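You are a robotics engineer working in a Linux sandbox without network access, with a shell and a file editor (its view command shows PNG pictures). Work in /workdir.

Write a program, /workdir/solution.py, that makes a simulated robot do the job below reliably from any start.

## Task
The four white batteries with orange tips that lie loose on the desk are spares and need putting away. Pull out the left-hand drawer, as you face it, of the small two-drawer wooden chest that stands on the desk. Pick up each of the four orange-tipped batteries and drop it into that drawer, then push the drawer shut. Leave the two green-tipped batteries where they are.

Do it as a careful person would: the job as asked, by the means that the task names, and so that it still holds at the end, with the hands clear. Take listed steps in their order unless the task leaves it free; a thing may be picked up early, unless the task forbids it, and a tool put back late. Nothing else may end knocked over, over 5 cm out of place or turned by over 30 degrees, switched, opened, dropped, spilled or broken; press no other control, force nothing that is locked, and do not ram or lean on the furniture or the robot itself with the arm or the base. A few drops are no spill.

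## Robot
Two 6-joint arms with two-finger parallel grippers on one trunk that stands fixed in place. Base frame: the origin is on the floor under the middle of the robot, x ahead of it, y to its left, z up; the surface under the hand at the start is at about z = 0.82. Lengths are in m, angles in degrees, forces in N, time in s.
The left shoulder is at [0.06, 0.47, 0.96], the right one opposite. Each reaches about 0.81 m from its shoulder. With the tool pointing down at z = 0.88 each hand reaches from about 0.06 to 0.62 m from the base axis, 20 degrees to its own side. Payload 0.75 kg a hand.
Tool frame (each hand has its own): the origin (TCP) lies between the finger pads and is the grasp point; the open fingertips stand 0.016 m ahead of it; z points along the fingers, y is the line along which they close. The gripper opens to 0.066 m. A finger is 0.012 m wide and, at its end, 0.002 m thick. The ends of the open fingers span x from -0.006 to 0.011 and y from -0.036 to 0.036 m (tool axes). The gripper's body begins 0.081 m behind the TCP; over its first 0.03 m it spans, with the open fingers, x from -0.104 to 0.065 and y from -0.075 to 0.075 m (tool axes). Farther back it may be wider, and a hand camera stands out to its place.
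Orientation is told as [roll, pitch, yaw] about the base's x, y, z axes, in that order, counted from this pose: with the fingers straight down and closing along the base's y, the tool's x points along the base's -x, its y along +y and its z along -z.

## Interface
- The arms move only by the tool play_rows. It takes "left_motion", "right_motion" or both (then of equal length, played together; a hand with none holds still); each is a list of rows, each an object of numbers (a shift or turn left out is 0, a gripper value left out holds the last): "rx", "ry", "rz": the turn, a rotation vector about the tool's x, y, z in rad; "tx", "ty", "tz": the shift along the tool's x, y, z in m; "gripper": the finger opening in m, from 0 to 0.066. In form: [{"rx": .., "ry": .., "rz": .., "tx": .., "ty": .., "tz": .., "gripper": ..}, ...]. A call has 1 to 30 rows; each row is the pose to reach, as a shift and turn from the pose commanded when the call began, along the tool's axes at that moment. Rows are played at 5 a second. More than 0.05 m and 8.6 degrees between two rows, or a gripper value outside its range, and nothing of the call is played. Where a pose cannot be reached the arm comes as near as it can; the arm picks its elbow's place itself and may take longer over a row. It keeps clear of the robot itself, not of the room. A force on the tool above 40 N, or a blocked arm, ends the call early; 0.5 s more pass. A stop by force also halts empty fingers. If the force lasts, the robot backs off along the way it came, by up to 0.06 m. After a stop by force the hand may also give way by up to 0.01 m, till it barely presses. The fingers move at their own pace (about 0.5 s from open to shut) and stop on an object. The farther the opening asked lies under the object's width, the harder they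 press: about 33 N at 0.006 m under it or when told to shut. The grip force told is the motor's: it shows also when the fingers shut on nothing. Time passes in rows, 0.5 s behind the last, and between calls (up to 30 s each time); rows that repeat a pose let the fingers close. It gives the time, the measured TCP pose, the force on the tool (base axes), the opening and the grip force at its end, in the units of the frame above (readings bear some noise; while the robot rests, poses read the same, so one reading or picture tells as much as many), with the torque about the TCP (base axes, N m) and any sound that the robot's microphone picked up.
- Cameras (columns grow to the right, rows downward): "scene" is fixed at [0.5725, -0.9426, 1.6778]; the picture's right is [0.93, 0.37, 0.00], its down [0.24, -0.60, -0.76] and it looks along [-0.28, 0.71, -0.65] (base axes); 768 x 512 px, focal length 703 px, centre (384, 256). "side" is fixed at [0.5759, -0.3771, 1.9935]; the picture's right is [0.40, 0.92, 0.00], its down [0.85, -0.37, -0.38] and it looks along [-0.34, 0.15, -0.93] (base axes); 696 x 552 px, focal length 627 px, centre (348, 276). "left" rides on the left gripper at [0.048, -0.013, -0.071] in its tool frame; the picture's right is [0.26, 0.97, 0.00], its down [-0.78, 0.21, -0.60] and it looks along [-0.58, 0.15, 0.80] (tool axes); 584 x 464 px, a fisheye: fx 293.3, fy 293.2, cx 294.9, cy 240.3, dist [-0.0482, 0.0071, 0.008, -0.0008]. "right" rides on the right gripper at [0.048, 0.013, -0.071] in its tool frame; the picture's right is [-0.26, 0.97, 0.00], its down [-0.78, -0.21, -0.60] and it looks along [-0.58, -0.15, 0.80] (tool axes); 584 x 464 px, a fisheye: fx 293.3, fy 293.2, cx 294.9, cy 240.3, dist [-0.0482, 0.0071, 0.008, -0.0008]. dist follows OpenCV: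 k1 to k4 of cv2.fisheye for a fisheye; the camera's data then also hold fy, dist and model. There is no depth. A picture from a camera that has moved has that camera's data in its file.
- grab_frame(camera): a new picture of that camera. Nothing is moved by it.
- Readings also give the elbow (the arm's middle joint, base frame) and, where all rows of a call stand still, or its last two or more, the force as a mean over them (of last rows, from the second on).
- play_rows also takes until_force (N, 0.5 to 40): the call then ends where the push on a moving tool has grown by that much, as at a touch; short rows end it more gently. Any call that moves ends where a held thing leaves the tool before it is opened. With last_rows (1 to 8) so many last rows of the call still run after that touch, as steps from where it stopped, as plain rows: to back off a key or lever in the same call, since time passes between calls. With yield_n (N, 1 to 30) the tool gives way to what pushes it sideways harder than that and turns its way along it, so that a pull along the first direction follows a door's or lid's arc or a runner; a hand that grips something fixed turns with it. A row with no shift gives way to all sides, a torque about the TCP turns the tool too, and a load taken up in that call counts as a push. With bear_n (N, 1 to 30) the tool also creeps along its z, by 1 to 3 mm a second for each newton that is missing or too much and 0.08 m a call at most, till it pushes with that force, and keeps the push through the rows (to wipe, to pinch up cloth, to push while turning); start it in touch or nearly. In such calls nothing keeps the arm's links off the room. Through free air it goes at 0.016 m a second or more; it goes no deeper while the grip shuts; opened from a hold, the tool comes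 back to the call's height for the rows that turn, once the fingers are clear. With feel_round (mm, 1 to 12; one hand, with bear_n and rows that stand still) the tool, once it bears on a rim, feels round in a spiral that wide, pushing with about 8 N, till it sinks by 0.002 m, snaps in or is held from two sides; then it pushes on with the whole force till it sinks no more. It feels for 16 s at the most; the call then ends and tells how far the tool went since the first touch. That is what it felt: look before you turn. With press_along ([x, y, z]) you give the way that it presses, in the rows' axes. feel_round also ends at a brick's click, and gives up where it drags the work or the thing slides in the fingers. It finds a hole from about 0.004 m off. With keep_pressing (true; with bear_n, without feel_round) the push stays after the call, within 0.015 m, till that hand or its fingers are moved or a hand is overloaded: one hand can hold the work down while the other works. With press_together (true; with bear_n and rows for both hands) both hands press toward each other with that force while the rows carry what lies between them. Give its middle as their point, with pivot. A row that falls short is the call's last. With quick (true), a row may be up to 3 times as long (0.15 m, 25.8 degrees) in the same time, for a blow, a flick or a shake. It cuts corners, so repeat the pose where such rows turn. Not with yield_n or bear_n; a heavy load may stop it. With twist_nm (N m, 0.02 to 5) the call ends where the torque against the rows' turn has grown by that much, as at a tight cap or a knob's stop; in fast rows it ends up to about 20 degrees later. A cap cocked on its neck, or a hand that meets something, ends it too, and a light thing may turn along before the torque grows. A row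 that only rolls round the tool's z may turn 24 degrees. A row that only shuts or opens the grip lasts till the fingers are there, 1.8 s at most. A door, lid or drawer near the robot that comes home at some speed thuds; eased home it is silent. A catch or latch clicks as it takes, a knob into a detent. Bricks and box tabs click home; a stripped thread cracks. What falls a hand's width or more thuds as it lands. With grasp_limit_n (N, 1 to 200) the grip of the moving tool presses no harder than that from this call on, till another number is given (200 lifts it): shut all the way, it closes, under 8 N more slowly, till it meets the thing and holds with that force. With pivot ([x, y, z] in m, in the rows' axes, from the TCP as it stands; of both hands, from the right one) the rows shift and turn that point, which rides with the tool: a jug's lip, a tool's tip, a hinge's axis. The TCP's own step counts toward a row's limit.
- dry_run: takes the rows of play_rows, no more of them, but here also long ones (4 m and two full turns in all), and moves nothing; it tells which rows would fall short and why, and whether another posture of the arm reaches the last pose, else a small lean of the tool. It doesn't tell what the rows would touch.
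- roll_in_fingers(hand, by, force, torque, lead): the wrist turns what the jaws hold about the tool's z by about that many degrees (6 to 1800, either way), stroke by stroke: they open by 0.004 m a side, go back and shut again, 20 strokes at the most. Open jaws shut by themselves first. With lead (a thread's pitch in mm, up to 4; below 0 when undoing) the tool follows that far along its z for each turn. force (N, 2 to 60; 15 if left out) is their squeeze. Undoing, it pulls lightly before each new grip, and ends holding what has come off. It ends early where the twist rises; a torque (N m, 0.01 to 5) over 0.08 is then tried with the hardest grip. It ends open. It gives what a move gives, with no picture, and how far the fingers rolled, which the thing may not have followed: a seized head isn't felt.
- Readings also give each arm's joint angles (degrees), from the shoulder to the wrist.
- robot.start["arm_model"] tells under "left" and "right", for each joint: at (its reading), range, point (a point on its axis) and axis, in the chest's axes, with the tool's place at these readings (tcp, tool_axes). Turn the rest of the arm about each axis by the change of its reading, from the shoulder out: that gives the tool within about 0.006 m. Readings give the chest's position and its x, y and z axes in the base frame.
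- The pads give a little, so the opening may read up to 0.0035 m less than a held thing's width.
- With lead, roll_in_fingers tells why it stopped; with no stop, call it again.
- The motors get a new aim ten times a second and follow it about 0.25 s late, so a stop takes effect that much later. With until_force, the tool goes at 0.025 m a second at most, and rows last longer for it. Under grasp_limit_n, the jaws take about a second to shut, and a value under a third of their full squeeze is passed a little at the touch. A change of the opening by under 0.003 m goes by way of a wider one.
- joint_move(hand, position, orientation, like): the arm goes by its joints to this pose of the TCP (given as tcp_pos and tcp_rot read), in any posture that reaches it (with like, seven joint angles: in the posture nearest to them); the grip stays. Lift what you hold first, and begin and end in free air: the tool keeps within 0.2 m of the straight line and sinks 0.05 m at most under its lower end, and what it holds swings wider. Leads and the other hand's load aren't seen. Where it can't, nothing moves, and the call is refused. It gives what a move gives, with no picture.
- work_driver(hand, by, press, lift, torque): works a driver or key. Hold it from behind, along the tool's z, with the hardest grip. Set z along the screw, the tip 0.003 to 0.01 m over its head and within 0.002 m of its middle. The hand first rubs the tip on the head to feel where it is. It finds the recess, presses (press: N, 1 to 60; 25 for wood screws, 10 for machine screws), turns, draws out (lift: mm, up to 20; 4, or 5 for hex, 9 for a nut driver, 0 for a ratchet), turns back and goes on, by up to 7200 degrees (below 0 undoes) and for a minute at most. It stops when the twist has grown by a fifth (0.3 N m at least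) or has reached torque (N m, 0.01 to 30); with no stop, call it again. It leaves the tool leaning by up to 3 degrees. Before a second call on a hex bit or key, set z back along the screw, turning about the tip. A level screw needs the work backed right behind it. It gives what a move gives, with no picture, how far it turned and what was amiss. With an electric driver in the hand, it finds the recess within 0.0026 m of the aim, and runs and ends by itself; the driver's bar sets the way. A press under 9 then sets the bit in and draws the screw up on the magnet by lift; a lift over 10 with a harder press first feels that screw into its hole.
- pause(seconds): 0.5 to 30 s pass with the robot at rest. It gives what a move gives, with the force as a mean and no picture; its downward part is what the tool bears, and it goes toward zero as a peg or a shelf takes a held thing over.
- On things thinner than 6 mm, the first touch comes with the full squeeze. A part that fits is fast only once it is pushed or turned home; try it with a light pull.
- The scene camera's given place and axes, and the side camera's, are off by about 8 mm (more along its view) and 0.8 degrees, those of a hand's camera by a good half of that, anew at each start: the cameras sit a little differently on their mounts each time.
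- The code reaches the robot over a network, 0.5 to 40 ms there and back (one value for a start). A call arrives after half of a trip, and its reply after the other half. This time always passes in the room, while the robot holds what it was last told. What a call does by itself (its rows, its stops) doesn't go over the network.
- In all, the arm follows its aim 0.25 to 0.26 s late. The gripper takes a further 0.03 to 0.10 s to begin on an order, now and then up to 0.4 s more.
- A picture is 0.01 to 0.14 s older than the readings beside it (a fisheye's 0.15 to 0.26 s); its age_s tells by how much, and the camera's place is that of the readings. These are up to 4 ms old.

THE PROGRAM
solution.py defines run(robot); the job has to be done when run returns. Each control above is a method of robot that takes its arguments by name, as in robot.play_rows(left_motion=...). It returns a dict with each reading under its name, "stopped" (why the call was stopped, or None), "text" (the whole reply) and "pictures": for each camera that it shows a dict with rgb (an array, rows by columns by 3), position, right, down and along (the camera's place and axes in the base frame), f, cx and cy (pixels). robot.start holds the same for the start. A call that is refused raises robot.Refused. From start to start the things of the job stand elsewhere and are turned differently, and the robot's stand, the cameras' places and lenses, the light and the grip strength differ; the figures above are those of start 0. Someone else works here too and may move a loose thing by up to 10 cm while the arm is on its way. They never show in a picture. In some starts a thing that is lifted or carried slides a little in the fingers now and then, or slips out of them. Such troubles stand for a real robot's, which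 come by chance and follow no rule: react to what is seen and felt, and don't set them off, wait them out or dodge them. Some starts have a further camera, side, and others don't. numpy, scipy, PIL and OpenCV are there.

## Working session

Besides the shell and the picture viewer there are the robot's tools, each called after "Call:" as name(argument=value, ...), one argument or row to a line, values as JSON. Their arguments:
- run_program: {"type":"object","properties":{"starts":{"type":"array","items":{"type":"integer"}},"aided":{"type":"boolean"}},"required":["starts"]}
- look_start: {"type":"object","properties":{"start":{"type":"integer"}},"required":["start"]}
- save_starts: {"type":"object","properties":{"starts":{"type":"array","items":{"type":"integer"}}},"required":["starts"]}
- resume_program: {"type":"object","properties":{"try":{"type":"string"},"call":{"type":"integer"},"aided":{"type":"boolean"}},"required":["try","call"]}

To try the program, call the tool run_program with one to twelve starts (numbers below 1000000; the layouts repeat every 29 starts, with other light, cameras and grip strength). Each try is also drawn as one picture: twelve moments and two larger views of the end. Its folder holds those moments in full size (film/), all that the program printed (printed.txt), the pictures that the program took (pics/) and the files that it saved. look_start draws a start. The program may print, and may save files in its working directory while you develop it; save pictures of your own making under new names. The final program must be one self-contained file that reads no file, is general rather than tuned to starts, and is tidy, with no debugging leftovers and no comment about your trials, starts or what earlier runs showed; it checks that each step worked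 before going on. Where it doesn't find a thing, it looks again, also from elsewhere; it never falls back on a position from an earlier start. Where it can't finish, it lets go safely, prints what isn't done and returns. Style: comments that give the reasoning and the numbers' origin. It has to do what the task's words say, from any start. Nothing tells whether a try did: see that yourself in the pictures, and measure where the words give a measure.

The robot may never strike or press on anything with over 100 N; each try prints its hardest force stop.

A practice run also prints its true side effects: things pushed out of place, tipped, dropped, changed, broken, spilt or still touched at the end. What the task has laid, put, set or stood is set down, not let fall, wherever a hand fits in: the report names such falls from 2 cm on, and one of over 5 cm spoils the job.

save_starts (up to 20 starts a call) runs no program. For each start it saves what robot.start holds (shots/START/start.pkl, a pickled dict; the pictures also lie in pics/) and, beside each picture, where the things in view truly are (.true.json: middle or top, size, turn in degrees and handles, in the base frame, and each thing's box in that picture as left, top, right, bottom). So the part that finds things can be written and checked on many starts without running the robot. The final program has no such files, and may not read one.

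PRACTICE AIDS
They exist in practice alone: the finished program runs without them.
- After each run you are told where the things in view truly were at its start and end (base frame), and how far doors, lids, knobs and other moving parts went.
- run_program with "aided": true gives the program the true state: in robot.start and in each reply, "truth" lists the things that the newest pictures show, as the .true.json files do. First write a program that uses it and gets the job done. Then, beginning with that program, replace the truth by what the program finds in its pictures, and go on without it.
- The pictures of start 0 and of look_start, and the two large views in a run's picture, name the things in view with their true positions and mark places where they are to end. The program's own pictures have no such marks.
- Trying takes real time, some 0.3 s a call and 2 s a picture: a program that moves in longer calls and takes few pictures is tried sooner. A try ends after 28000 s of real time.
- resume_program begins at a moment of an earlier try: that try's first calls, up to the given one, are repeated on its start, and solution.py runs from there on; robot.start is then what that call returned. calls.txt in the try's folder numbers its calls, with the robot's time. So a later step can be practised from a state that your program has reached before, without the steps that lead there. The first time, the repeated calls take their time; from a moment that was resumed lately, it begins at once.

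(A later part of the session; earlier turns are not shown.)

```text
truly, at the start (base frame, m): battery drawer middle [0.588, -0.273, 0.887], slid to 0.0 (shut 0.0, open 0.165); orange-tipped rechargeable cell middle [0.225, -0.025, 0.827], turned 6.0 degrees; orange-tipped rechargeable cell middle [0.301, -0.076, 0.827], turned -37.0 degrees; orange-tipped rechargeable cell middle [0.42, -0.094, 0.827], turned 106.0 degrees; orange-tipped rechargeable cell middle [0.294, 0.14, 0.827], turned -55.0 degrees; microfibre cloth middle [0.592, -0.292, 0.984], its own corners [[0.484, -0.19, 0.984], [0.489, -0.395, 0.984], [0.695, -0.39, 0.985], [0.69, -0.186, 0.985]], 100% lying open; instant print middle [0.525, -0.528, 0.981], turned -86.0 degrees; tape record key middle [0.513, 0.629, 0.868], slid to -0.0 (shut 0.0, open 0.002); red lead plug middle [0.508, 0.51, 0.826], turned -90.0 degrees; yellow lead plug middle [0.518, 0.43, 0.826], turned -90.0 degrees; instant print middle [0.618, -0.472, 0.981], turned -88.0 degrees; tape stop key middle [0.513, 0.663, 0.868], slid to -0.0 (shut 0.0, open 0.002); tape volume knob middle [0.552, 0.628, 0.871], turned to 135.0 degrees (shut 0.0, open 270.0); orange cassette middle [0.495, 0.31, 0.825], turned -85.0 degrees; adapter drawer middle [0.588, -0.458, 0.887], slid to 0.0 (shut 0.0, open 0.165); tape rewind key middle [0.513, 0.697, 0.868], slid to -0.0 (shut 0.0, open 0.002)
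truly, at the end (base frame, m): battery drawer middle [0.588, -0.273, 0.887], slid to 0.0 (shut 0.0, open 0.165); orange-tipped rechargeable cell middle [0.225, -0.025, 0.827], turned 6.0 degrees; orange-tipped rechargeable cell middle [0.301, -0.076, 0.827], turned -37.0 degrees; orange-tipped rechargeable cell middle [0.42, -0.094, 0.827], turned 106.0 degrees; orange-tipped rechargeable cell middle [0.294, 0.14, 0.827], turned -55.0 degrees; instant print middle [0.525, -0.528, 0.981], turned -86.0 degrees; instant print middle [0.618, -0.472, 0.981], turned -88.0 degrees; instant print middle [0.615, -0.53, 0.981], turned -92.0 degrees; red lead plug middle [0.508, 0.51, 0.826], turned -90.0 degrees; tape record key middle [0.513, 0.629, 0.868], slid to -0.0 (shut 0.0, open 0.002); yellow lead plug middle [0.518, 0.43, 0.826], turned -90.0 degrees; microfibre cloth middle [0.592, -0.292, 0.984], its own corners [[0.484, -0.19, 0.984], [0.489, -0.395, 0.984], [0.695, -0.39, 0.985], [0.69, -0.186, 0.985]], 100% lying open; adapter drawer middle [0.588, -0.458, 0.887], slid to 0.0 (shut 0.0, open 0.165); tape stop key middle [0.513, 0.663, 0.868], slid to -0.0 (shut 0.0, open 0.002); orange cassette middle [0.495, 0.31, 0.825], turned -85.0 degrees; tape volume knob middle [0.552, 0.628, 0.871], turned to 135.0 degrees (shut 0.0, open 270.0)
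truly, parts that move: battery drawer slides from 0 (shut) to 165 (open) mm: 0 at the start, 0 to 0 on the way, 0 at the end; tape record key slides from 0 (shut) to 2 (open) mm: -0 at the start, -0 to -0 on the way, -0 at the end; tape stop key slides from 0 (shut) to 2 (open) mm: -0 at the start, -0 to -0 on the way, -0 at the end; tape volume knob turns from 0 (shut) to 270 (open) degrees: 135 at the start, 135 to 135 on the way, 135 at the end; adapter drawer slides from 0 (shut) to 165 (open) mm: 0 at the start, 0 to 0 on the way, 0 at the end; tape rewind key slides from 0 (shut) to 2 (open) mm: -0 at the start, -0 to -0 on the way, -0 at the end
 t 0.8 left [0.2829, 0.4703, 1.1395] [0.0, 0.6, -0.1] F [11.2, 1.2, 10.9] w 0.0659 J [0.0, -23.3, 0.0, 97.7, 0.0, 106.2, -0.2] stop None
     err [ 2.9  0.3 -0.5 -0.6  0.  -0.1]
 t 1.9 right [0.282, -0.2474, 1.116] [-0.9, -14.0, 0.3] F [9.2, 11.2, 9.1] w 0.0659 J [52.4, -13.5, 0.0, 95.0, -11.5, 90.5, 51.2] stop None
     err [ 2.   2.6 -4.  -1.  -0.8  0.2]
 t 3.8 right [0.2809, -0.2529, 1.03] [2.9, -56.0, -3.1] F [0.8, 0.4, 5.9] w 0.0659 J [75.7, -21.0, 0.0, 134.6, -61.9, 65.4, 104.7] stop None
     err [ 0.9 -2.9 10.   1.   0.4 -1.6]
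 t 4.9 right [0.3515, -0.2902, 0.9716] [-0.1, -51.0, 0.5] F [-1.1, 0.8, 6.3] w 0.0659 J [52.7, -15.7, 0.0, 139.6, -67.2, 41.8, 99.7] stop None
     err [-0.5  2.8  1.6  1.   0.3  0.5]
 t 7.0 right [0.3214, -0.2744, 0.9945] [-0.6, 0.3, 0.3] F [-11.8, -6.6, -5.4] w 0.0659 J [37.0, -4.3, 0.0, 107.7, -0.2, 77.2, 36.7] stop None
     err [-0.6 -1.4 -5.5 -0.3 -0.6  0.3]
 t 8.4 right [0.3033, -0.3216, 0.9456] [-0.1, 1.7, 24.9] F [11.9, 7.9, 0.6] w 0.0659 J [31.3, -8.2, 0.0, 121.8, 0.2, 68.1, 6.3] stop None
     err [ 1.3  1.4 -4.4 -1.5 -0.8 -0.1]
 t 10.3 right [0.2777, -0.472, 1.1363] [1.1, 0.4, 0.2] F [0.4, 1.1, -8.8] w 0.0659 J [-1.5, -24.5, 0.0, 99.4, 1.1, 105.6, -1.4] stop None
     err [-2.3 -2.  -3.7 -0.4  1.1  0.2]
Traceback (most recent call last):
  File "solution.py", line 59, in run
    b.move(L,[x-.15,y+.3,1.12,0,0,-20]); b.pic(L,'high')
    ~~~~~~^^^^^^^^^^^^^^^^^^^^^^^^^^^^^
  File "solution.py", line 40, in move
    s.last=s.r.play_rows(**{h+'_motion':rows},**kw)
           ~~~~~~~~~~~~~^^^^^^^^^^^^^^^^^^^^^^^^^^^
Refused: row 12 steps farther than a row can; nothing moved

start 28: the program ran to its end; ended at 56 s after 43 calls; force stops 0; side effects: none; picture: runs/008_start28/film.png
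truly, at the start (base frame, m): battery drawer middle [0.588, -0.173, 0.887], slid to 0.0 (shut 0.0, open 0.165); orange-tipped rechargeable cell middle [0.35, 0.074, 0.827], turned -32.0 degrees; orange-tipped rechargeable cell middle [0.349, 0.226, 0.827], turned 19.0 degrees; orange-tipped rechargeable cell middle [0.38, 0.007, 0.827], turned -35.0 degrees; orange-tipped rechargeable cell middle [0.288, 0.268, 0.827], turned -114.0 degrees; instant print middle [0.525, -0.428, 0.981], turned -86.0 degrees; headphone plug middle [0.5, 0.182, 0.826], turned -90.0 degrees; microphone head middle [0.686, -0.636, 1.114], turned to 0.0 degrees (shut 0.0, open 45.0); green-tipped rechargeable cell middle [0.513, 0.268, 0.827], turned -102.0 degrees; headphone cord middle [0.546, 0.077, 0.823]; green-tipped rechargeable cell middle [0.504, 0.308, 0.827], turned -82.0 degrees; ribbed chrome microphone middle [0.686, -0.636, 1.019], turned -78.0 degrees; instant print middle [0.615, -0.43, 0.981], turned -92.0 degrees
truly, at the end (base frame, m): battery drawer middle [0.425, -0.173, 0.887], slid to 0.1633 (shut 0.0, open 0.165); orange-tipped rechargeable cell middle [0.35, 0.074, 0.827], turned -32.0 degrees; chest drawer top [0.468, -0.173, 0.856], turned -90.0 degrees; orange-tipped rechargeable cell middle [0.349, 0.226, 0.827], turned 19.0 degrees; orange-tipped rechargeable cell middle [0.38, 0.007, 0.827], turned -35.0 degrees; orange-tipped rechargeable cell middle [0.288, 0.268, 0.827], turned -114.0 degrees; instant print middle [0.525, -0.428, 0.981], turned -86.0 degrees; instant print middle [0.615, -0.43, 0.981], turned -92.0 degrees; orange cassette middle [0.495, 0.41, 0.825], turned -85.0 degrees; instant print middle [0.618, -0.372, 0.981], turned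 -88.0 degrees; green-tipped rechargeable cell middle [0.504, 0.308, 0.827], turned -82.0 degrees; adapter drawer middle [0.588, -0.358, 0.887], slid to 0.0 (shut 0.0, open 0.165); green-tipped rechargeable cell middle [0.513, 0.268, 0.827], turned -102.0 degrees; microphone head middle [0.686, -0.636, 1.114], turned to 0.0 degrees (shut 0.0, open 45.0); microfibre cloth middle [0.592, -0.192, 0.984], its own corners [[0.484, -0.09, 0.984], [0.489, -0.295, 0.984], [0.695, -0.29, 0.985], [0.69, -0.086, 0.985]], 100% lying open; metronome start key middle [0.61, 0.371, 0.847], slid to -0.0 (shut 0.0, open 0.002)
truly, parts that move: battery drawer slides from 0 (shut) to 165 (open) mm: 0 at the start, 0 to 163.3 on the way, 163.3 at the end; microphone head turns from 0 (shut) to 45 (open) degrees: 0 at the start, 0 to 0 on the way, 0 at the end; metronome start key slides from 0 (shut) to 2 (open) mm: -0 at the start, -0 to -0 on the way, -0 at the end; adapter drawer slides from 0 (shut) to 165 (open) mm: 0 at the start, 0 to 0 on the way, 0 at the end
.1] F [-8.1, -8.8, 2.2] w 0.066 J [55.3, 13.0, 0.0, 115.9, -69.5, 42.1, 105.7] stop None
     err [-0.8 -2.7 -5.1 -0.4 -0.3  0.6]
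 t 29.5 right [0.4524, -0.1717, 0.8969] [-0.1, -49.7, 0.3] F [-9.1, -8.4, 3.9] w 0.066 J [51.1, 19.5, 0.0, 111.5, -73.6, 38.2, 108.0] stop None
     err [ 0.4  1.3 -0.1 -0.3  0.1  0.3]
 t 31.2 right [0.4524, -0.1683, 0.8972] [0.5, -50.1, 0.2] F [-2.3, -0.6, 3.8] w 0.0189 J [51.4, 19.7, 0.0, 111.4, -74.5, 37.9, 109.0] stop None
     err [0.  3.4 0.3 0.4 0.6 0.2]
 t 35.2 right [0.2931, -0.1685, 0.899] [-0.6, -51.1, 0.4] F [6.8, 5.0, 3.6] w 0.0186 J [75.6, 9.8, 0.0, 127.7, -69.2, 53.8, 125.1] stop None
     err [ 8.7 -0.2  1.8  1.  -1.1 -0.3]
 t 36.7 right [0.2888, -0.1683, 0.8969] [0.0, -50.6, -0.3] F [1.7, 4.5, 0.0] w 0.066 J [76.1, 9.8, 0.0, 127.9, -68.6, 53.7, 125.7] stop None
     err [-4.3  0.2 -2.1 -0.5  0.1 -0.4]
 t 37.6 right [0.2496, -0.1705, 0.9221] [-1.3, -50.3, 0.7] F [1.9, 4.8, -6.8] w 0.066 J [83.2, 4.8, 0.0, 128.1, -61.6, 60.5, 122.1] stop None
     err [-0.9 -2.2 -6.9 -0.3 -0.6  0.4]
 t 39.1 right [0.2278, -0.1733, 1.0446] [-0.6, -20.2, 0.7] F [-0.9, 1.5, -7.2] w 0.066 J [71.7, -8.2, 0.0, 104.6, -19.7, 78.1, 74.2] stop None
     err [-4.2 -0.3 -5.4  0.2 -0.4  0.6]
 t 40.7 right [0.3756, -0.1776, 1.0399] [1.5, 0.0, -0.1] F [-13.3, -10.4, -7.6] w 0.066 J [42.3, 13.3, 0.0, 76.4, 1.1, 89.3, 42.3] stop None
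     err [-1.4 -4.6  9.9  0.   1.5 -0.1]
 t 44.1 right [0.3822, -0.1699, 1.0245] [0.3, -0.5, 89.4] F [1.4, 2.0, 5.0] w 0.066 J [42.7, 16.1, 0.0, 75.4, 0.5, 88.5, -46.8] stop None
     err [ 5.2  3.1  4.5 -0.3  0.5 -0.6]
 t 47.5 right [0.3788, -0.1717, 1.0128] [0.7, -0.5, -179.9] F [3.0, 2.5, 0.8] w 0.066 J [43.2, 16.0, 0.0, 77.6, -0.2, 87.1, -136.9] stop None
     err [ 1.8  1.3 -7.2 -0.5 -0.7  0.1]
 t 48.2 right [0.377, -0.1729, 0.9763] [0.1, 0.1, -179.7] F [7.1, 6.3, 3.1] w 0.066 J [43.2, 15.9, 0.0, 84.8, -0.1, 79.2, -137.1] stop None
     err [ 0.   0.1  1.3  0.1 -0.1  0.3]
 t 49.1 right [0.3757, -0.1743, 1.0127] [1.0, -0.9, -179.8] F [0.7, 0.3, -7.9] w 0.066 J [43.2, 15.6, 0.0, 78.2, -0.1, 87.5, -137.1] stop None
     err [ -1.3  -1.3 -17.3  -0.9  -1.    0.2]
 t 52.4 right [0.3262, -0.3196, 1.0868] [-0.3, -0.7, 90.4] F [11.2, 7.5, 5.5] w 0.066 J [29.1, -10.4, 0.0, 96.5, 0.5, 93.3, -61.3] stop None
     err [-1.6  2.5 10.5  0.7  1.2  0.3]
 t 55.8 right [0.2791, -0.4736, 1.137] [0.8, 0.6, 0.2] F [0.9, 1.2, -7.3] w 0.066 J [-1.7, -24.1, 0.0, 99.0, 0.8, 105.8, -1.7] stop None
     err [-0.9 -3.6 -3.  -0.6  0.8  0.2]
```

```bash
cd /workdir && ls && cat geo.py && cat lib1.py && ls runs runs/008_start1
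```

```text
ba.py
chk.py
crop.py
geo.py
gridcrop.py
gview.py
lib0.py
lib1.py
mont.py
pics
plan0.py
plan1.py
runs
sheet.py
shots
solution.py
start0
summ.py
tmp
import numpy as np, cv2
from scipy.spatial.transform import Rotation as Rot
def camR(p): return np.array([p['right'],p['down'],p['along']],float).T
def project(p,X,R=None,C=None):
    R=camR(p) if R is None else R; C=np.array(p['position']) if C is None else C
    q=(np.atleast_2d(X)-C)@R
    if p.get('model')=='fisheye':
        r=np.hypot(q[:,0],q[:,1])+1e-12; th=np.arctan2(r,q[:,2]); k=p['dist']; t2=th*th
        td=th*(1+t2*(k[0]+t2*(k[1]+t2*(k[2]+t2*k[3]))))
        return np.c_[p['cx']+p['f']*td*q[:,0]/r,p['cy']+p['fy']*td*q[:,1]/r]
    return np.c_[p['cx']+p['f']*q[:,0]/q[:,2],p['cy']+p['f']*q[:,1]/q[:,2]]
def rays(p,uv):
    uv=np.atleast_2d(np.array(uv,float))
    x=(uv[:,0]-p['cx'])/p['f']; y=(uv[:,1]-p['cy'])/p.get('fy',p['f'])
    if p.get('model')=='fisheye':
        td=np.hypot(x,y)+1e-12; th=td.copy(); k=p['dist']
        for _ in range(10):
            t2=th*th; th=td/(1+t2*(k[0]+t2*(k[1]+t2*(k[2]+t2*k[3]))))
        d=np.c_[np.sin(th)*x/td,np.sin(th)*y/td,np.cos(th)]
    else:
        d=np.c_[x,y,np.ones_like(x)]; d/=np.linalg.norm(d,axis=1)[:,None]
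    return d
import numpy as np, cv2, pickle, json
from scipy.spatial.transform import Rotation as Rot
DOWN=np.diag([-1.,1.,-1.])
def rpy(r,p,y): return Rot.from_euler('xyz',[r,p,y],degrees=True).as_matrix()@DOWN
def axes_of(P):
    P=np.atleast_2d(P)
    return (Rot.from_rotvec(np.c_[P[:,4],-P[:,3],0*P[:,3]],degrees=True)*Rot.from_euler('z',P[:,5],degrees=True)).as_matrix()@DOWN
def pose_of(p,R):
    z=R[:,2]; s=np.hypot(z[0],z[1]); lean=z[:2]/max(s,1e-9)*np.degrees(np.arctan2(s,-z[2]))
    T=axes_of(np.r_[0,0,0,lean,0])[0]; y=T.T@R[:,1]
    return np.r_[p,lean,np.degrees(np.arctan2(y[0],y[1]))]
class B:
    def __init__(s,robot):
        s.r=robot; s.last=robot.start; s.n=0
        s.S={h:np.array(robot.start['arm_model'][h]['point'][1])+robot.start['chest position'] for h in('left','right')}
    def pose(s,h):
        P=pose_of(np.array(s.last[h+'_tcp_pos']), rpy(*s.last[h+'_tcp_rot'])); return s.unwrap(h,P)
    def unwrap(s,h,P):
        P=np.array(P,float); az=np.degrees(np.arctan2(*(P[:2]-s.S[h][:2])[::-1])); P[5]=az+(P[5]-az+180)%360-180; return P
    def reach(s,h,P):
        P=np.array(P,float); u=P[:2]-s.S[h][:2]; u/=np.linalg.norm(u)
        for i in range(80):
            if np.linalg.norm(P[:3]-.2*axes_of(P)[0][:,2]-s.S[h])<.59: break
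            P[3:5]+=u
        return P
    def show(s,h,tag=''):
        l=s.last
        print(tag,'t',l['t'],h,l[h+'_tcp_pos'],l[h+'_tcp_rot'],'F',l[h+'_force'],'w',l[h+'_width'],'J',l[h+'_joint angles'],'stop',l['stopped'])
    def move(s,h,P=None,g=None,step=0.04,hold=0,**kw):
        P0=s.pose(h); P=P0 if P is None else s.unwrap(h,P); R0=axes_of(P0)[0]
        n=int(max(1,np.ceil(max(np.linalg.norm((P-P0)[:3])/step,np.linalg.norm((P-P0)[3:])/6.5))))
        if n>30-hold or abs(P[5]-P0[5])>170:
            s.move(h,(P+P0)/2,g,step,**kw); return s.move(h,P,g,step,hold,**kw)
        rows=[]
        for i in list(range(1,n+1))+[n]*hold:
            Q=s.reach(h,P0+(P-P0)*i/n)
            row=dict(zip(['tx','ty','tz','rx','ry','rz'],map(float,np.r_[R0.T@(Q-P0)[:3],Rot.from_matrix(R0.T@axes_of(Q)[0]).as_rotvec()])))
            if g is not None: row['gripper']=g
            rows.append(row)
        s.last=s.r.play_rows(**{h+'_motion':rows},**kw)
        s.show(h); print('     err',np.round((s.pose(h)-Q)*[1e3,1e3,1e3,1,1,1],1))
        return s.last
    def pic(s,cam,name):
        r=s.r.grab_frame(camera=cam); r['state']={k:v for k,v in s.last.items() if k not in('pictures','text','truth')}
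        pickle.dump(r,open(f'{s.n:03d}_{name}_{cam}.pkl','wb')); s.n+=1
        return r
runs:
003_start0
004_start3
005_start3
006_start3
007_start3
008_start1
008_start11
008_start14
008_start2
008_start24
008_start28
008_start6
008_start7

runs/008_start1:
000_high_right.pkl
001_survey_right.pkl
002_near_right.pkl
003_vert_right.pkl
004_vert2_right.pkl
005_high_left.pkl
006_survey_left.pkl
007_vert_left.pkl
008_pre_right.pkl
009_grip_right.pkl
010_back_right.pkl
011_over0_right.pkl
012_over90_right.pkl
013_over180_right.pkl
014_low180_right.pkl
015_open_scene.pkl
calls.txt
film
film.png
pics
printed.txt
solution.py
```

```bash
cd /workdir && cat plan0.py && cat mont.py && tail -n 60 solution.py
```

```text
import numpy as np, itertools, json, glob
from scipy.spatial.transform import Rotation as Rot
DOWN=np.diag([-1.,1.,-1.])
SH={'left':np.array([.06,.47,.96]),'right':np.array([.06,-.47,.96])}
def orient(lean,yaw):
    lean=np.atleast_2d(lean); 
    return (Rot.from_rotvec(np.radians(np.c_[lean[:,1],-lean[:,0],0*lean[:,0]]))*Rot.from_euler('z',np.atleast_1d(yaw),degrees=True)).as_matrix()@DOWN
def ik(h,p,R):
    W=p-0.2*R[:,:,2]-SH[h]; az=np.arctan2(W[:,1],W[:,0]); r=np.hypot(W[:,0],W[:,1]); d=np.hypot(r,W[:,2])
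    L1,L2=.3058,.3
    a=np.arctan2(W[:,2],r)+np.arccos(np.clip((L1*L1+d*d-L2*L2)/(2*L1*d),-1,1))
    u=np.c_[np.cos(az),np.sin(az),0*az]; E=u*(L1*np.cos(a))[:,None]+np.c_[0*a,0*a,L1*np.sin(a)]
    f=W-E; f/=np.linalg.norm(f,axis=1)[:,None]
    q5=np.degrees(np.arccos(np.clip((f*R[:,:,2]).sum(1),-1,1)))
    return d,q5,E+SH[h],W+SH[h]
def boxpts(lo,hi,s=0.012):
    g=[np.linspace(a,b,int(np.ceil((b-a)/s))+1) for a,b in zip(lo,hi)]
    P=np.array(list(itertools.product(*g))); on=(np.isclose(P,lo)|np.isclose(P,hi)).sum(1)
    return P[on>=2]
def hand(w,h):
    P=[]
    for z in np.linspace(.016,-.072,10):
        x=np.interp(-z,[-.016,.04,.072],[.007,.028,.022]); t=np.interp(-z,[-.016,.035,.072],[.002,.027,.027])
        P+=[(sx*x,sy*(w/2+t),z) for sx in(-1,1) for sy in(-1,1)]
    cy=-.013 if h=='left' else .013
    return np.vstack([P,boxpts([-.02,-.075,-.097],[.02,.075,-.072]),boxpts([-.112,-.023,-.133],[-.02,.023,-.091]),boxpts([.02,cy-.013,-.093],[.065,cy+.013,-.07]),boxpts([-.035,-.03,-.22],[.03,.03,-.097],.02)])
def boxes(xf,y,o):
    B=[([0,-.288,.82],[.46,.103,.986]),([-o,-.084,.835],[.022-o,.084,.959]),([-o-.02,-.01,.887],[-o,.01,.907]),([-o,.0585,.845],[0,.0665,.943]),([-o,-.0665,.845],[0,-.0585,.943]),([-.02,-.195,.887],[0,-.175,.907])]
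    return np.array(B)+[xf,y,0]
def clear(P,B):
    d=np.maximum(np.maximum(B[:,0]-P[...,None,:],P[...,None,:]-B[:,1]),0)
    return np.sqrt((d*d).sum(-1)).min((-1,-2))
if __name__=='__main__':
  for xf,y in ((.467,-.073),(.467,-.123),(.517,-.123),(.467,-.173),(.467,-.273)):
    B=boxes(xf,y,.165)
    for h in('left','right'):
        H=np.vstack([hand(.03,h),[(x,0,.009) for x in(-.03,-.015,0,.015,.03)]]); res=None
        for z in np.arange(.88,1.03,.005):
            C=[]
            for dx,dy,t,dz,yaw in itertools.product((-.095,-.075,-.055),(-.02,0,.02),range(0,80,7),(-20,0,20),range(-180,180,30)):
                p=np.array([xf+dx,y+dy,z]); az=np.arctan2(*(p-SH[h])[1::-1])+np.radians(dz)
                C.append((*p,t*np.cos(az),t*np.sin(az),yaw,t))
            C=np.array(C); R=orient(C[:,3:5],C[:,5]); d,q5,E,W=ik(h,C[:,:3],R); ok=(d<.592)&(q5>15)&(q5<120)
            if not ok.any(): continue
            C=C[ok];R=R[ok]; c=clear(C[:,None,:3]+H@R.transpose(0,2,1),B)
            if c.max()>.014: i=c.argmax(); res=(z,C[i].round(3),c[i].round(3)); break
        print(xf,y,h,res)
import sys, cv2, numpy as np
out=sys.argv[1]; nc=int(sys.argv[2]); sc=float(sys.argv[3]); g=float(sys.argv[4]); ims=[]
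for f in sys.argv[5:]:
    im=cv2.imread(f); im=cv2.resize(im,None,fx=sc,fy=sc,interpolation=cv2.INTER_CUBIC if sc>1 else cv2.INTER_AREA)
    im=(255*(im/255.)**g).astype(np.uint8)
    cv2.putText(im,'/'.join(f.split('/')[-3:]).replace('pics/',''),(5,18),0,0.55,(0,255,255),1); ims.append(im)
H=max(i.shape[0] for i in ims); W=max(i.shape[1] for i in ims)
ims=[np.pad(i,((0,H-i.shape[0]),(0,W-i.shape[1]),(0,0))) for i in ims]
while len(ims)%nc: ims.append(ims[0]*0)
cv2.imwrite(out,np.vstack([np.hstack(ims[i:i+nc]) for i in range(0,len(ims),nc)]))
    def reach(s,h,P):
        P=np.array(P,float); u=P[:2]-s.S[h][:2]; u/=np.linalg.norm(u)
        for i in range(80):
            if np.linalg.norm(P[:3]-.2*axes_of(P)[0][:,2]-s.S[h])<.59: break
            P[3:5]+=u
        return P
    def show(s,h,tag=''):
        l=s.last
        print(tag,'t',l['t'],h,l[h+'_tcp_pos'],l[h+'_tcp_rot'],'F',l[h+'_force'],'w',l[h+'_width'],'J',l[h+'_joint angles'],'stop',l['stopped'])
    def move(s,h,P=None,g=None,step=0.04,hold=0,**kw):
        P0=s.pose(h); P=P0 if P is None else s.unwrap(h,P); R0=axes_of(P0)[0]
        n=int(max(1,np.ceil(max(np.linalg.norm((P-P0)[:3])/step,np.linalg.norm((P-P0)[3:])/6.5))))
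        if n>30-hold or abs(P[5]-P0[5])>170:
            s.move(h,(P+P0)/2,g,step,**kw); return s.move(h,P,g,step,hold,**kw)
        rows=[]
        for i in list(range(1,n+1))+[n]*hold:
            Q=s.reach(h,P0+(P-P0)*i/n)
            row=dict(zip(['tx','ty','tz','rx','ry','rz'],map(float,np.r_[R0.T@(Q-P0)[:3],Rot.from_matrix(R0.T@axes_of(Q)[0]).as_rotvec()])))
            if g is not None: row['gripper']=g
            rows.append(row)
        s.last=s.r.play_rows(**{h+'_motion':rows},**kw)
        s.show(h); print('     err',np.round((s.pose(h)-Q)*[1e3,1e3,1e3,1,1,1],1))
        return s.last
    def pic(s,cam,name):
        r=s.r.grab_frame(camera=cam); r['state']={k:v for k,v in s.last.items() if k not in('pictures','text','truth')}
        pickle.dump(r,open(f'{s.n:03d}_{name}_{cam}.pkl','wb')); s.n+=1
        return r
def run(robot):
    b=B(robot)
    K=np.array([t for t in robot.start['truth'] if t['name']=='battery drawer'][0]['handles'][0]); x,y,z=K
    cells=[t for t in robot.start['truth'] if 'orange-tipped' in t['name']]
    L,R='left','right'
    b.move(L,[0.28,0.47,1.14,0,0,0])
    b.move(R,[0.28,-0.25,1.12,15,0,0]); b.pic(R,'high')
    b.move(R,[0.28,-0.25,1.02,55,0,0]); b.pic(R,'survey')
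    b.move(R,[x-.10,y-.02,0.97,50,0,0]); b.pic(R,'near')
    b.move(R,[x-.13,y,1.0,0,0,0]); b.pic(R,'vert')
    b.move(R,[x-.15,y-.05,0.95,0,0,25]); b.pic(R,'vert2')
    b.move(R,[0.28,-0.47,1.14,0,0,0])
    b.move(L,[x-.15,y+.3,1.12,0,0,-20]); b.pic(L,'high')
    b.move(L,[x-.16,y+.15,1.02,35,-20,-35]); b.pic(L,'survey')
    b.move(L,[x-.18,y+.2,.95,0,0,-40]); b.pic(L,'vert')
    b.move(L,[0.28,0.47,1.14,0,0,0])
    b.move(R,[x-.10,y,1.05,50,0,0])
    u=np.array([np.sin(np.radians(50)),0,-np.cos(np.radians(50))])
    b.move(R,[*(K-.1*u),50,0,0])
    b.move(R,[*(K-.045*u),50,0,0]); b.pic(R,'pre')
    b.move(R,[*K,50,0,0],step=.01,until_force=12)
    b.move(R,g=0.0,hold=3); b.pic(R,'grip')
    b.move(R,b.pose(R)+[-.168,0,0,0,0,0],step=.01,yield_n=4)
    b.move(R,g=.066,hold=3)
    b.move(R,b.pose(R)+[*(-.05*u),0,0,0]); b.pic(R,'back')
    b.move(R,[x-.22,y,1.05,20,0,0])
    b.move(R,[x-.075,y,1.03,0,0,0]); b.pic(R,'over0')
    b.move(R,[x-.075,y,1.02,0,0,90]); b.pic(R,'over90')
    b.move(R,[x-.075,y,1.02,0,0,180]); b.pic(R,'over180')
    b.move(R,[x-.075,y,.975,0,0,180]); b.pic(R,'low180')
    b.move(R,[x-.075,y,1.03,0,0,180])
    b.move(R,[0.28,-0.47,1.14,0,0,0])
    b.pic('scene','open')
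```

```bash
cd /workdir && cat > dump.py <<'E'
import pickle,sys,cv2,glob,os
for f in glob.glob('runs/008_start*/*.pkl'):
    r=pickle.load(open(f,'rb')); 
    for c,p in r['pictures'].items():
        cv2.imwrite('tmp/'+f.split('/')[1][4:]+'_'+os.path.basename(f)[:-4]+'.png',p['rgb'][...,::-1])
E
python dump.py; python mont.py tmp/m.png 4 0.75 0.7 tmp/start1_0*.png; python - <<'E'
import pickle
r=pickle.load(open('/workdir/runs/008_start1/001_survey_right.pkl','rb'))
print(r.keys()); print(r['truth'][:3]); print([t['name'] for t in r['truth']])
E
```

```text
dict_keys(['stopped', 'text', 'taken', 'truth', 'pictures', 'state'])
[{'name': 'battery drawer', 'centre': [0.588, -0.123, 0.887], 'handles': [[0.452, -0.123, 0.897]], 'moves': 'slides', 'axis': [-1.0, 0.0, 0.0], 'now': 0.0, 'shut_open': [0.0, 0.165]}, {'name': 'orange-tipped rechargeable cell', 'centre': [0.294, 0.165, 0.827], 'size': [0.014, 0.05, 0.014], 'yaw': -46.0, 'tilt': 0, 'foot_top_z': [0.82, 0.834]}, {'name': 'orange-tipped rechargeable cell', 'centre': [0.384, 0.311, 0.827], 'size': [0.014, 0.05, 0.014], 'yaw': 11.0, 'tilt': 0, 'foot_top_z': [0.82, 0.834]}]
['battery drawer', 'orange-tipped rechargeable cell', 'orange-tipped rechargeable cell', 'orange-tipped rechargeable cell', 'orange-tipped rechargeable cell', 'instant print', 'microfibre cloth', 'adapter drawer', 'instant print', 'instant print', 'orange cassette', 'green-tipped rechargeable cell', 'yellow lead plug', 'instant print', 'green-tipped rechargeable cell', 'instant print']
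```

View /workdir/tmp/m.png

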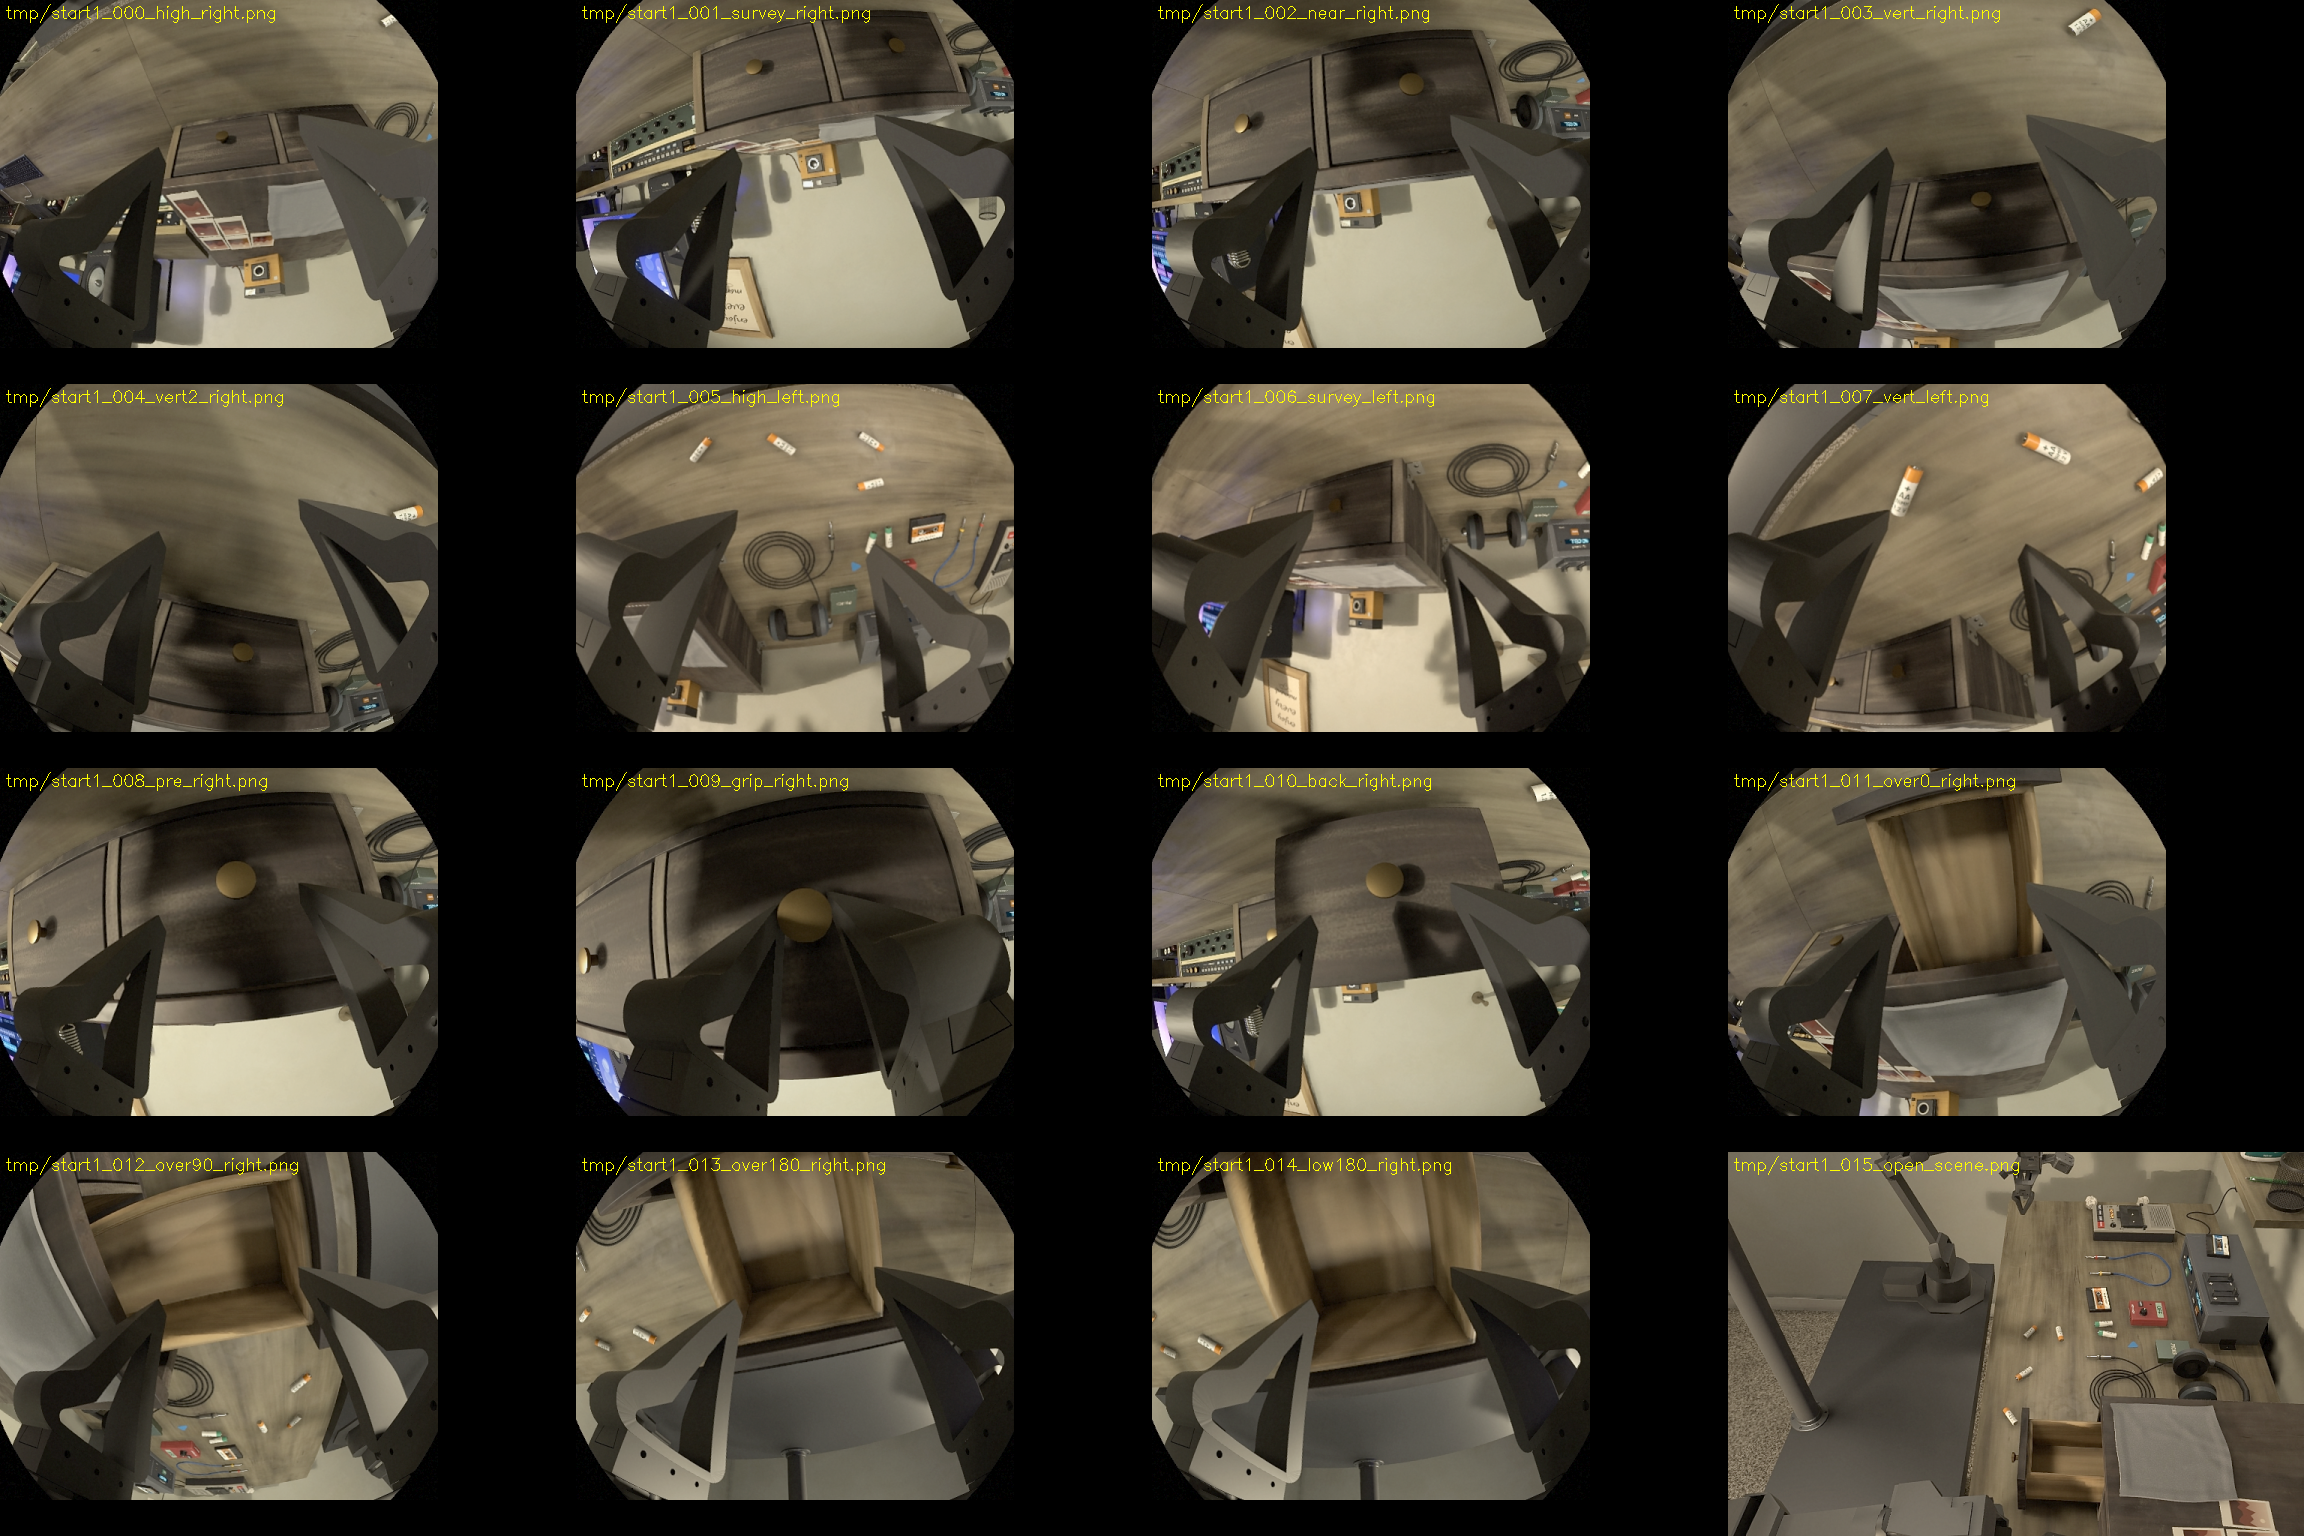

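```bash
cd /workdir && mkdir -p src && cat > src/a_head.py <<'E'
"""Put the four orange-tipped batteries into the left-hand drawer of the small chest."""
import itertools

import cv2
import numpy as np
from scipy.optimize import least_squares
from scipy.spatial.transform import Rotation

DESK = 0.82
UP = np.array([0.0, 0.0, 1.0])
KNOB = np.array([-0.0155, 0.0, 0.897])
KNOB_RADIUS = 0.010
DRAWER_PITCH = 0.185
TRAVEL = 0.165
E
cat > src/b_camera.py <<'E'


def turn_z(degrees):
    return Rotation.from_euler("z", degrees, degrees=True).as_matrix()


def tool_axes(roll_pitch_yaw):
    return Rotation.from_euler("xyz", roll_pitch_yaw, degrees=True).as_matrix() @ np.diag([-1.0, 1.0, -1.0])


def finger_points(width, side):
    """Outline of one finger in tool axes: a wedge that widens from its tip to the rail."""
    points = []
    for z in np.linspace(0.016, -0.072, 10):
        half = np.interp(-z, [-0.016, 0.040, 0.072], [0.007, 0.028, 0.022])
        thick = np.interp(-z, [-0.016, 0.035], [0.002, 0.027])
        points += [(x, side * (width / 2 + y), z) for x in (-half, half) for y in (0, thick)]
    return np.array(points)


class View:
    """A picture with its camera's place. Colours are kept as logarithms, so that shade and colour cast only add."""

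    def __init__(self, picture, fingers=()):
        self.lens = {key: picture.get(key) for key in ("f", "fy", "cx", "cy", "dist")}
        self.fisheye = picture.get("model") == "fisheye"
        self.place = np.array(picture["position"], float)
        self.axes = np.array([picture["right"], picture["down"], picture["along"]], float).T
        self.rgb = np.asarray(picture["rgb"], np.float32)
        self.valid = np.ones(self.rgb.shape[:2], np.uint8)
        if self.fisheye:
            rows, columns = np.indices(self.valid.shape)
            self.valid[np.hypot(columns - self.lens["cx"], rows - self.lens["cy"]) > 300] = 0
        for finger in fingers:
            outline = cv2.convexHull(np.clip(self.pixels(finger), -2000, 2000).astype(np.int32))
            cv2.fillConvexPoly(self.valid, outline, 0)

    def logs(self, blur):
        return np.log(cv2.GaussianBlur(self.rgb, (0, 0), blur) + 4)

    def lens_map(self, q):
        """Pixels of points given in the camera's own axes."""
        lens = self.lens
        if self.fisheye:
            r = np.hypot(q[..., 0], q[..., 1]) + 1e-12
            angle = np.arctan2(r, q[..., 2])
            scale = angle * np.polyval([*lens["dist"][::-1], 1], angle**2) / r
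        else:
            scale = 1 / np.maximum(q[..., 2], 1e-3)
        return q[..., :2] * scale[..., None] * [lens["f"], lens["fy"] or lens["f"]] + [lens["cx"] - 0.5, lens["cy"] - 0.5]

    def pixels(self, points):
        return self.lens_map((np.asarray(points) - self.place) @ self.axes)

    def ray(self, pixel):
        """Unit direction, in the base frame, in which a pixel looks."""
        lens = self.lens
        q = (np.asarray(pixel) + 0.5 - [lens["cx"], lens["cy"]]) / [lens["f"], lens["fy"] or lens["f"]]
        r = np.hypot(*q) + 1e-12
        angle = r if self.fisheye else np.arctan(r)
        for _ in range(8 if self.fisheye else 0):
            angle = r / np.polyval([*lens["dist"][::-1], 1], angle**2)
        return self.axes @ np.r_[q / r * np.sin(angle), np.cos(angle)]


def sample(image, pixels):
    """Image values at fractional pixels (any array of column, row pairs); 0 outside the image."""
    grid = np.asarray(pixels, np.float32)
    flat = grid.reshape(-1, grid.shape[-2], 2)
    values = cv2.remap(image, flat[..., 0], flat[..., 1], cv2.INTER_LINEAR)
    return values.reshape(grid.shape[:-1] + image.shape[2:])
E
cat > dev.py <<'E'
import glob, pickle, numpy as np, cv2, os
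def load(*parts):
    ns={}
    src=''.join(open(f).read() for f in sorted(glob.glob('/workdir/src/*.py')) if not parts or os.path.basename(f)[0] in parts)
    exec(compile(src,'sol','exec'),ns); return ns
def view_of(ns,f):
    r=pickle.load(open(f,'rb')); cam,p=list(r['pictures'].items())[0]; st=r['state']; fingers=()
    if cam in('left','right'):
        R=ns['tool_axes'](st[cam+'_tcp_rot']); T=np.array(st[cam+'_tcp_pos'])
        fingers=[T+ns['finger_points'](st[cam+'_width'],s)@R.T for s in(-1,1)]
    return ns['View'](p,fingers),r
def sheet(ims,nc,out):
    H=max(i.shape[0] for i in ims); W=max(i.shape[1] for i in ims)
    ims=[np.pad(i,((0,H-i.shape[0]),(0,W-i.shape[1]),(0,0))) for i in ims]
    while len(ims)%nc: ims.append(ims[0]*0)
    cv2.imwrite(out,np.vstack([np.hstack(ims[i:i+nc]) for i in range(0,len(ims),nc)]))
def bgr(v,g=.6): return np.ascontiguousarray((255*(v.rgb[...,::-1]/255)**g).astype(np.uint8))
E
cat > t1.py <<'E'
from dev import *
ns=load('a','b'); ims=[]
for s in (1,2,6,7,11,14,24,28):
    v,r=view_of(ns,f'runs/008_start{s}/001_survey_right.pkl')
    im=bgr(v); cs,_=cv2.findContours(v.valid,cv2.RETR_LIST,cv2.CHAIN_APPROX_SIMPLE); cv2.drawContours(im,cs,-1,(0,255,0),1)
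    L=v.logs(1.2); y=(L[...,0]+L[...,1])/2-L[...,2]
    Y=cv2.cvtColor(np.clip(y*200,0,255).astype(np.uint8),cv2.COLOR_GRAY2BGR)
    ims.append(np.vstack([im[:330],Y[:200]]))
sheet(ims,4,'tmp/m.png')
E
python t1.py
```

```text
(no output)
```

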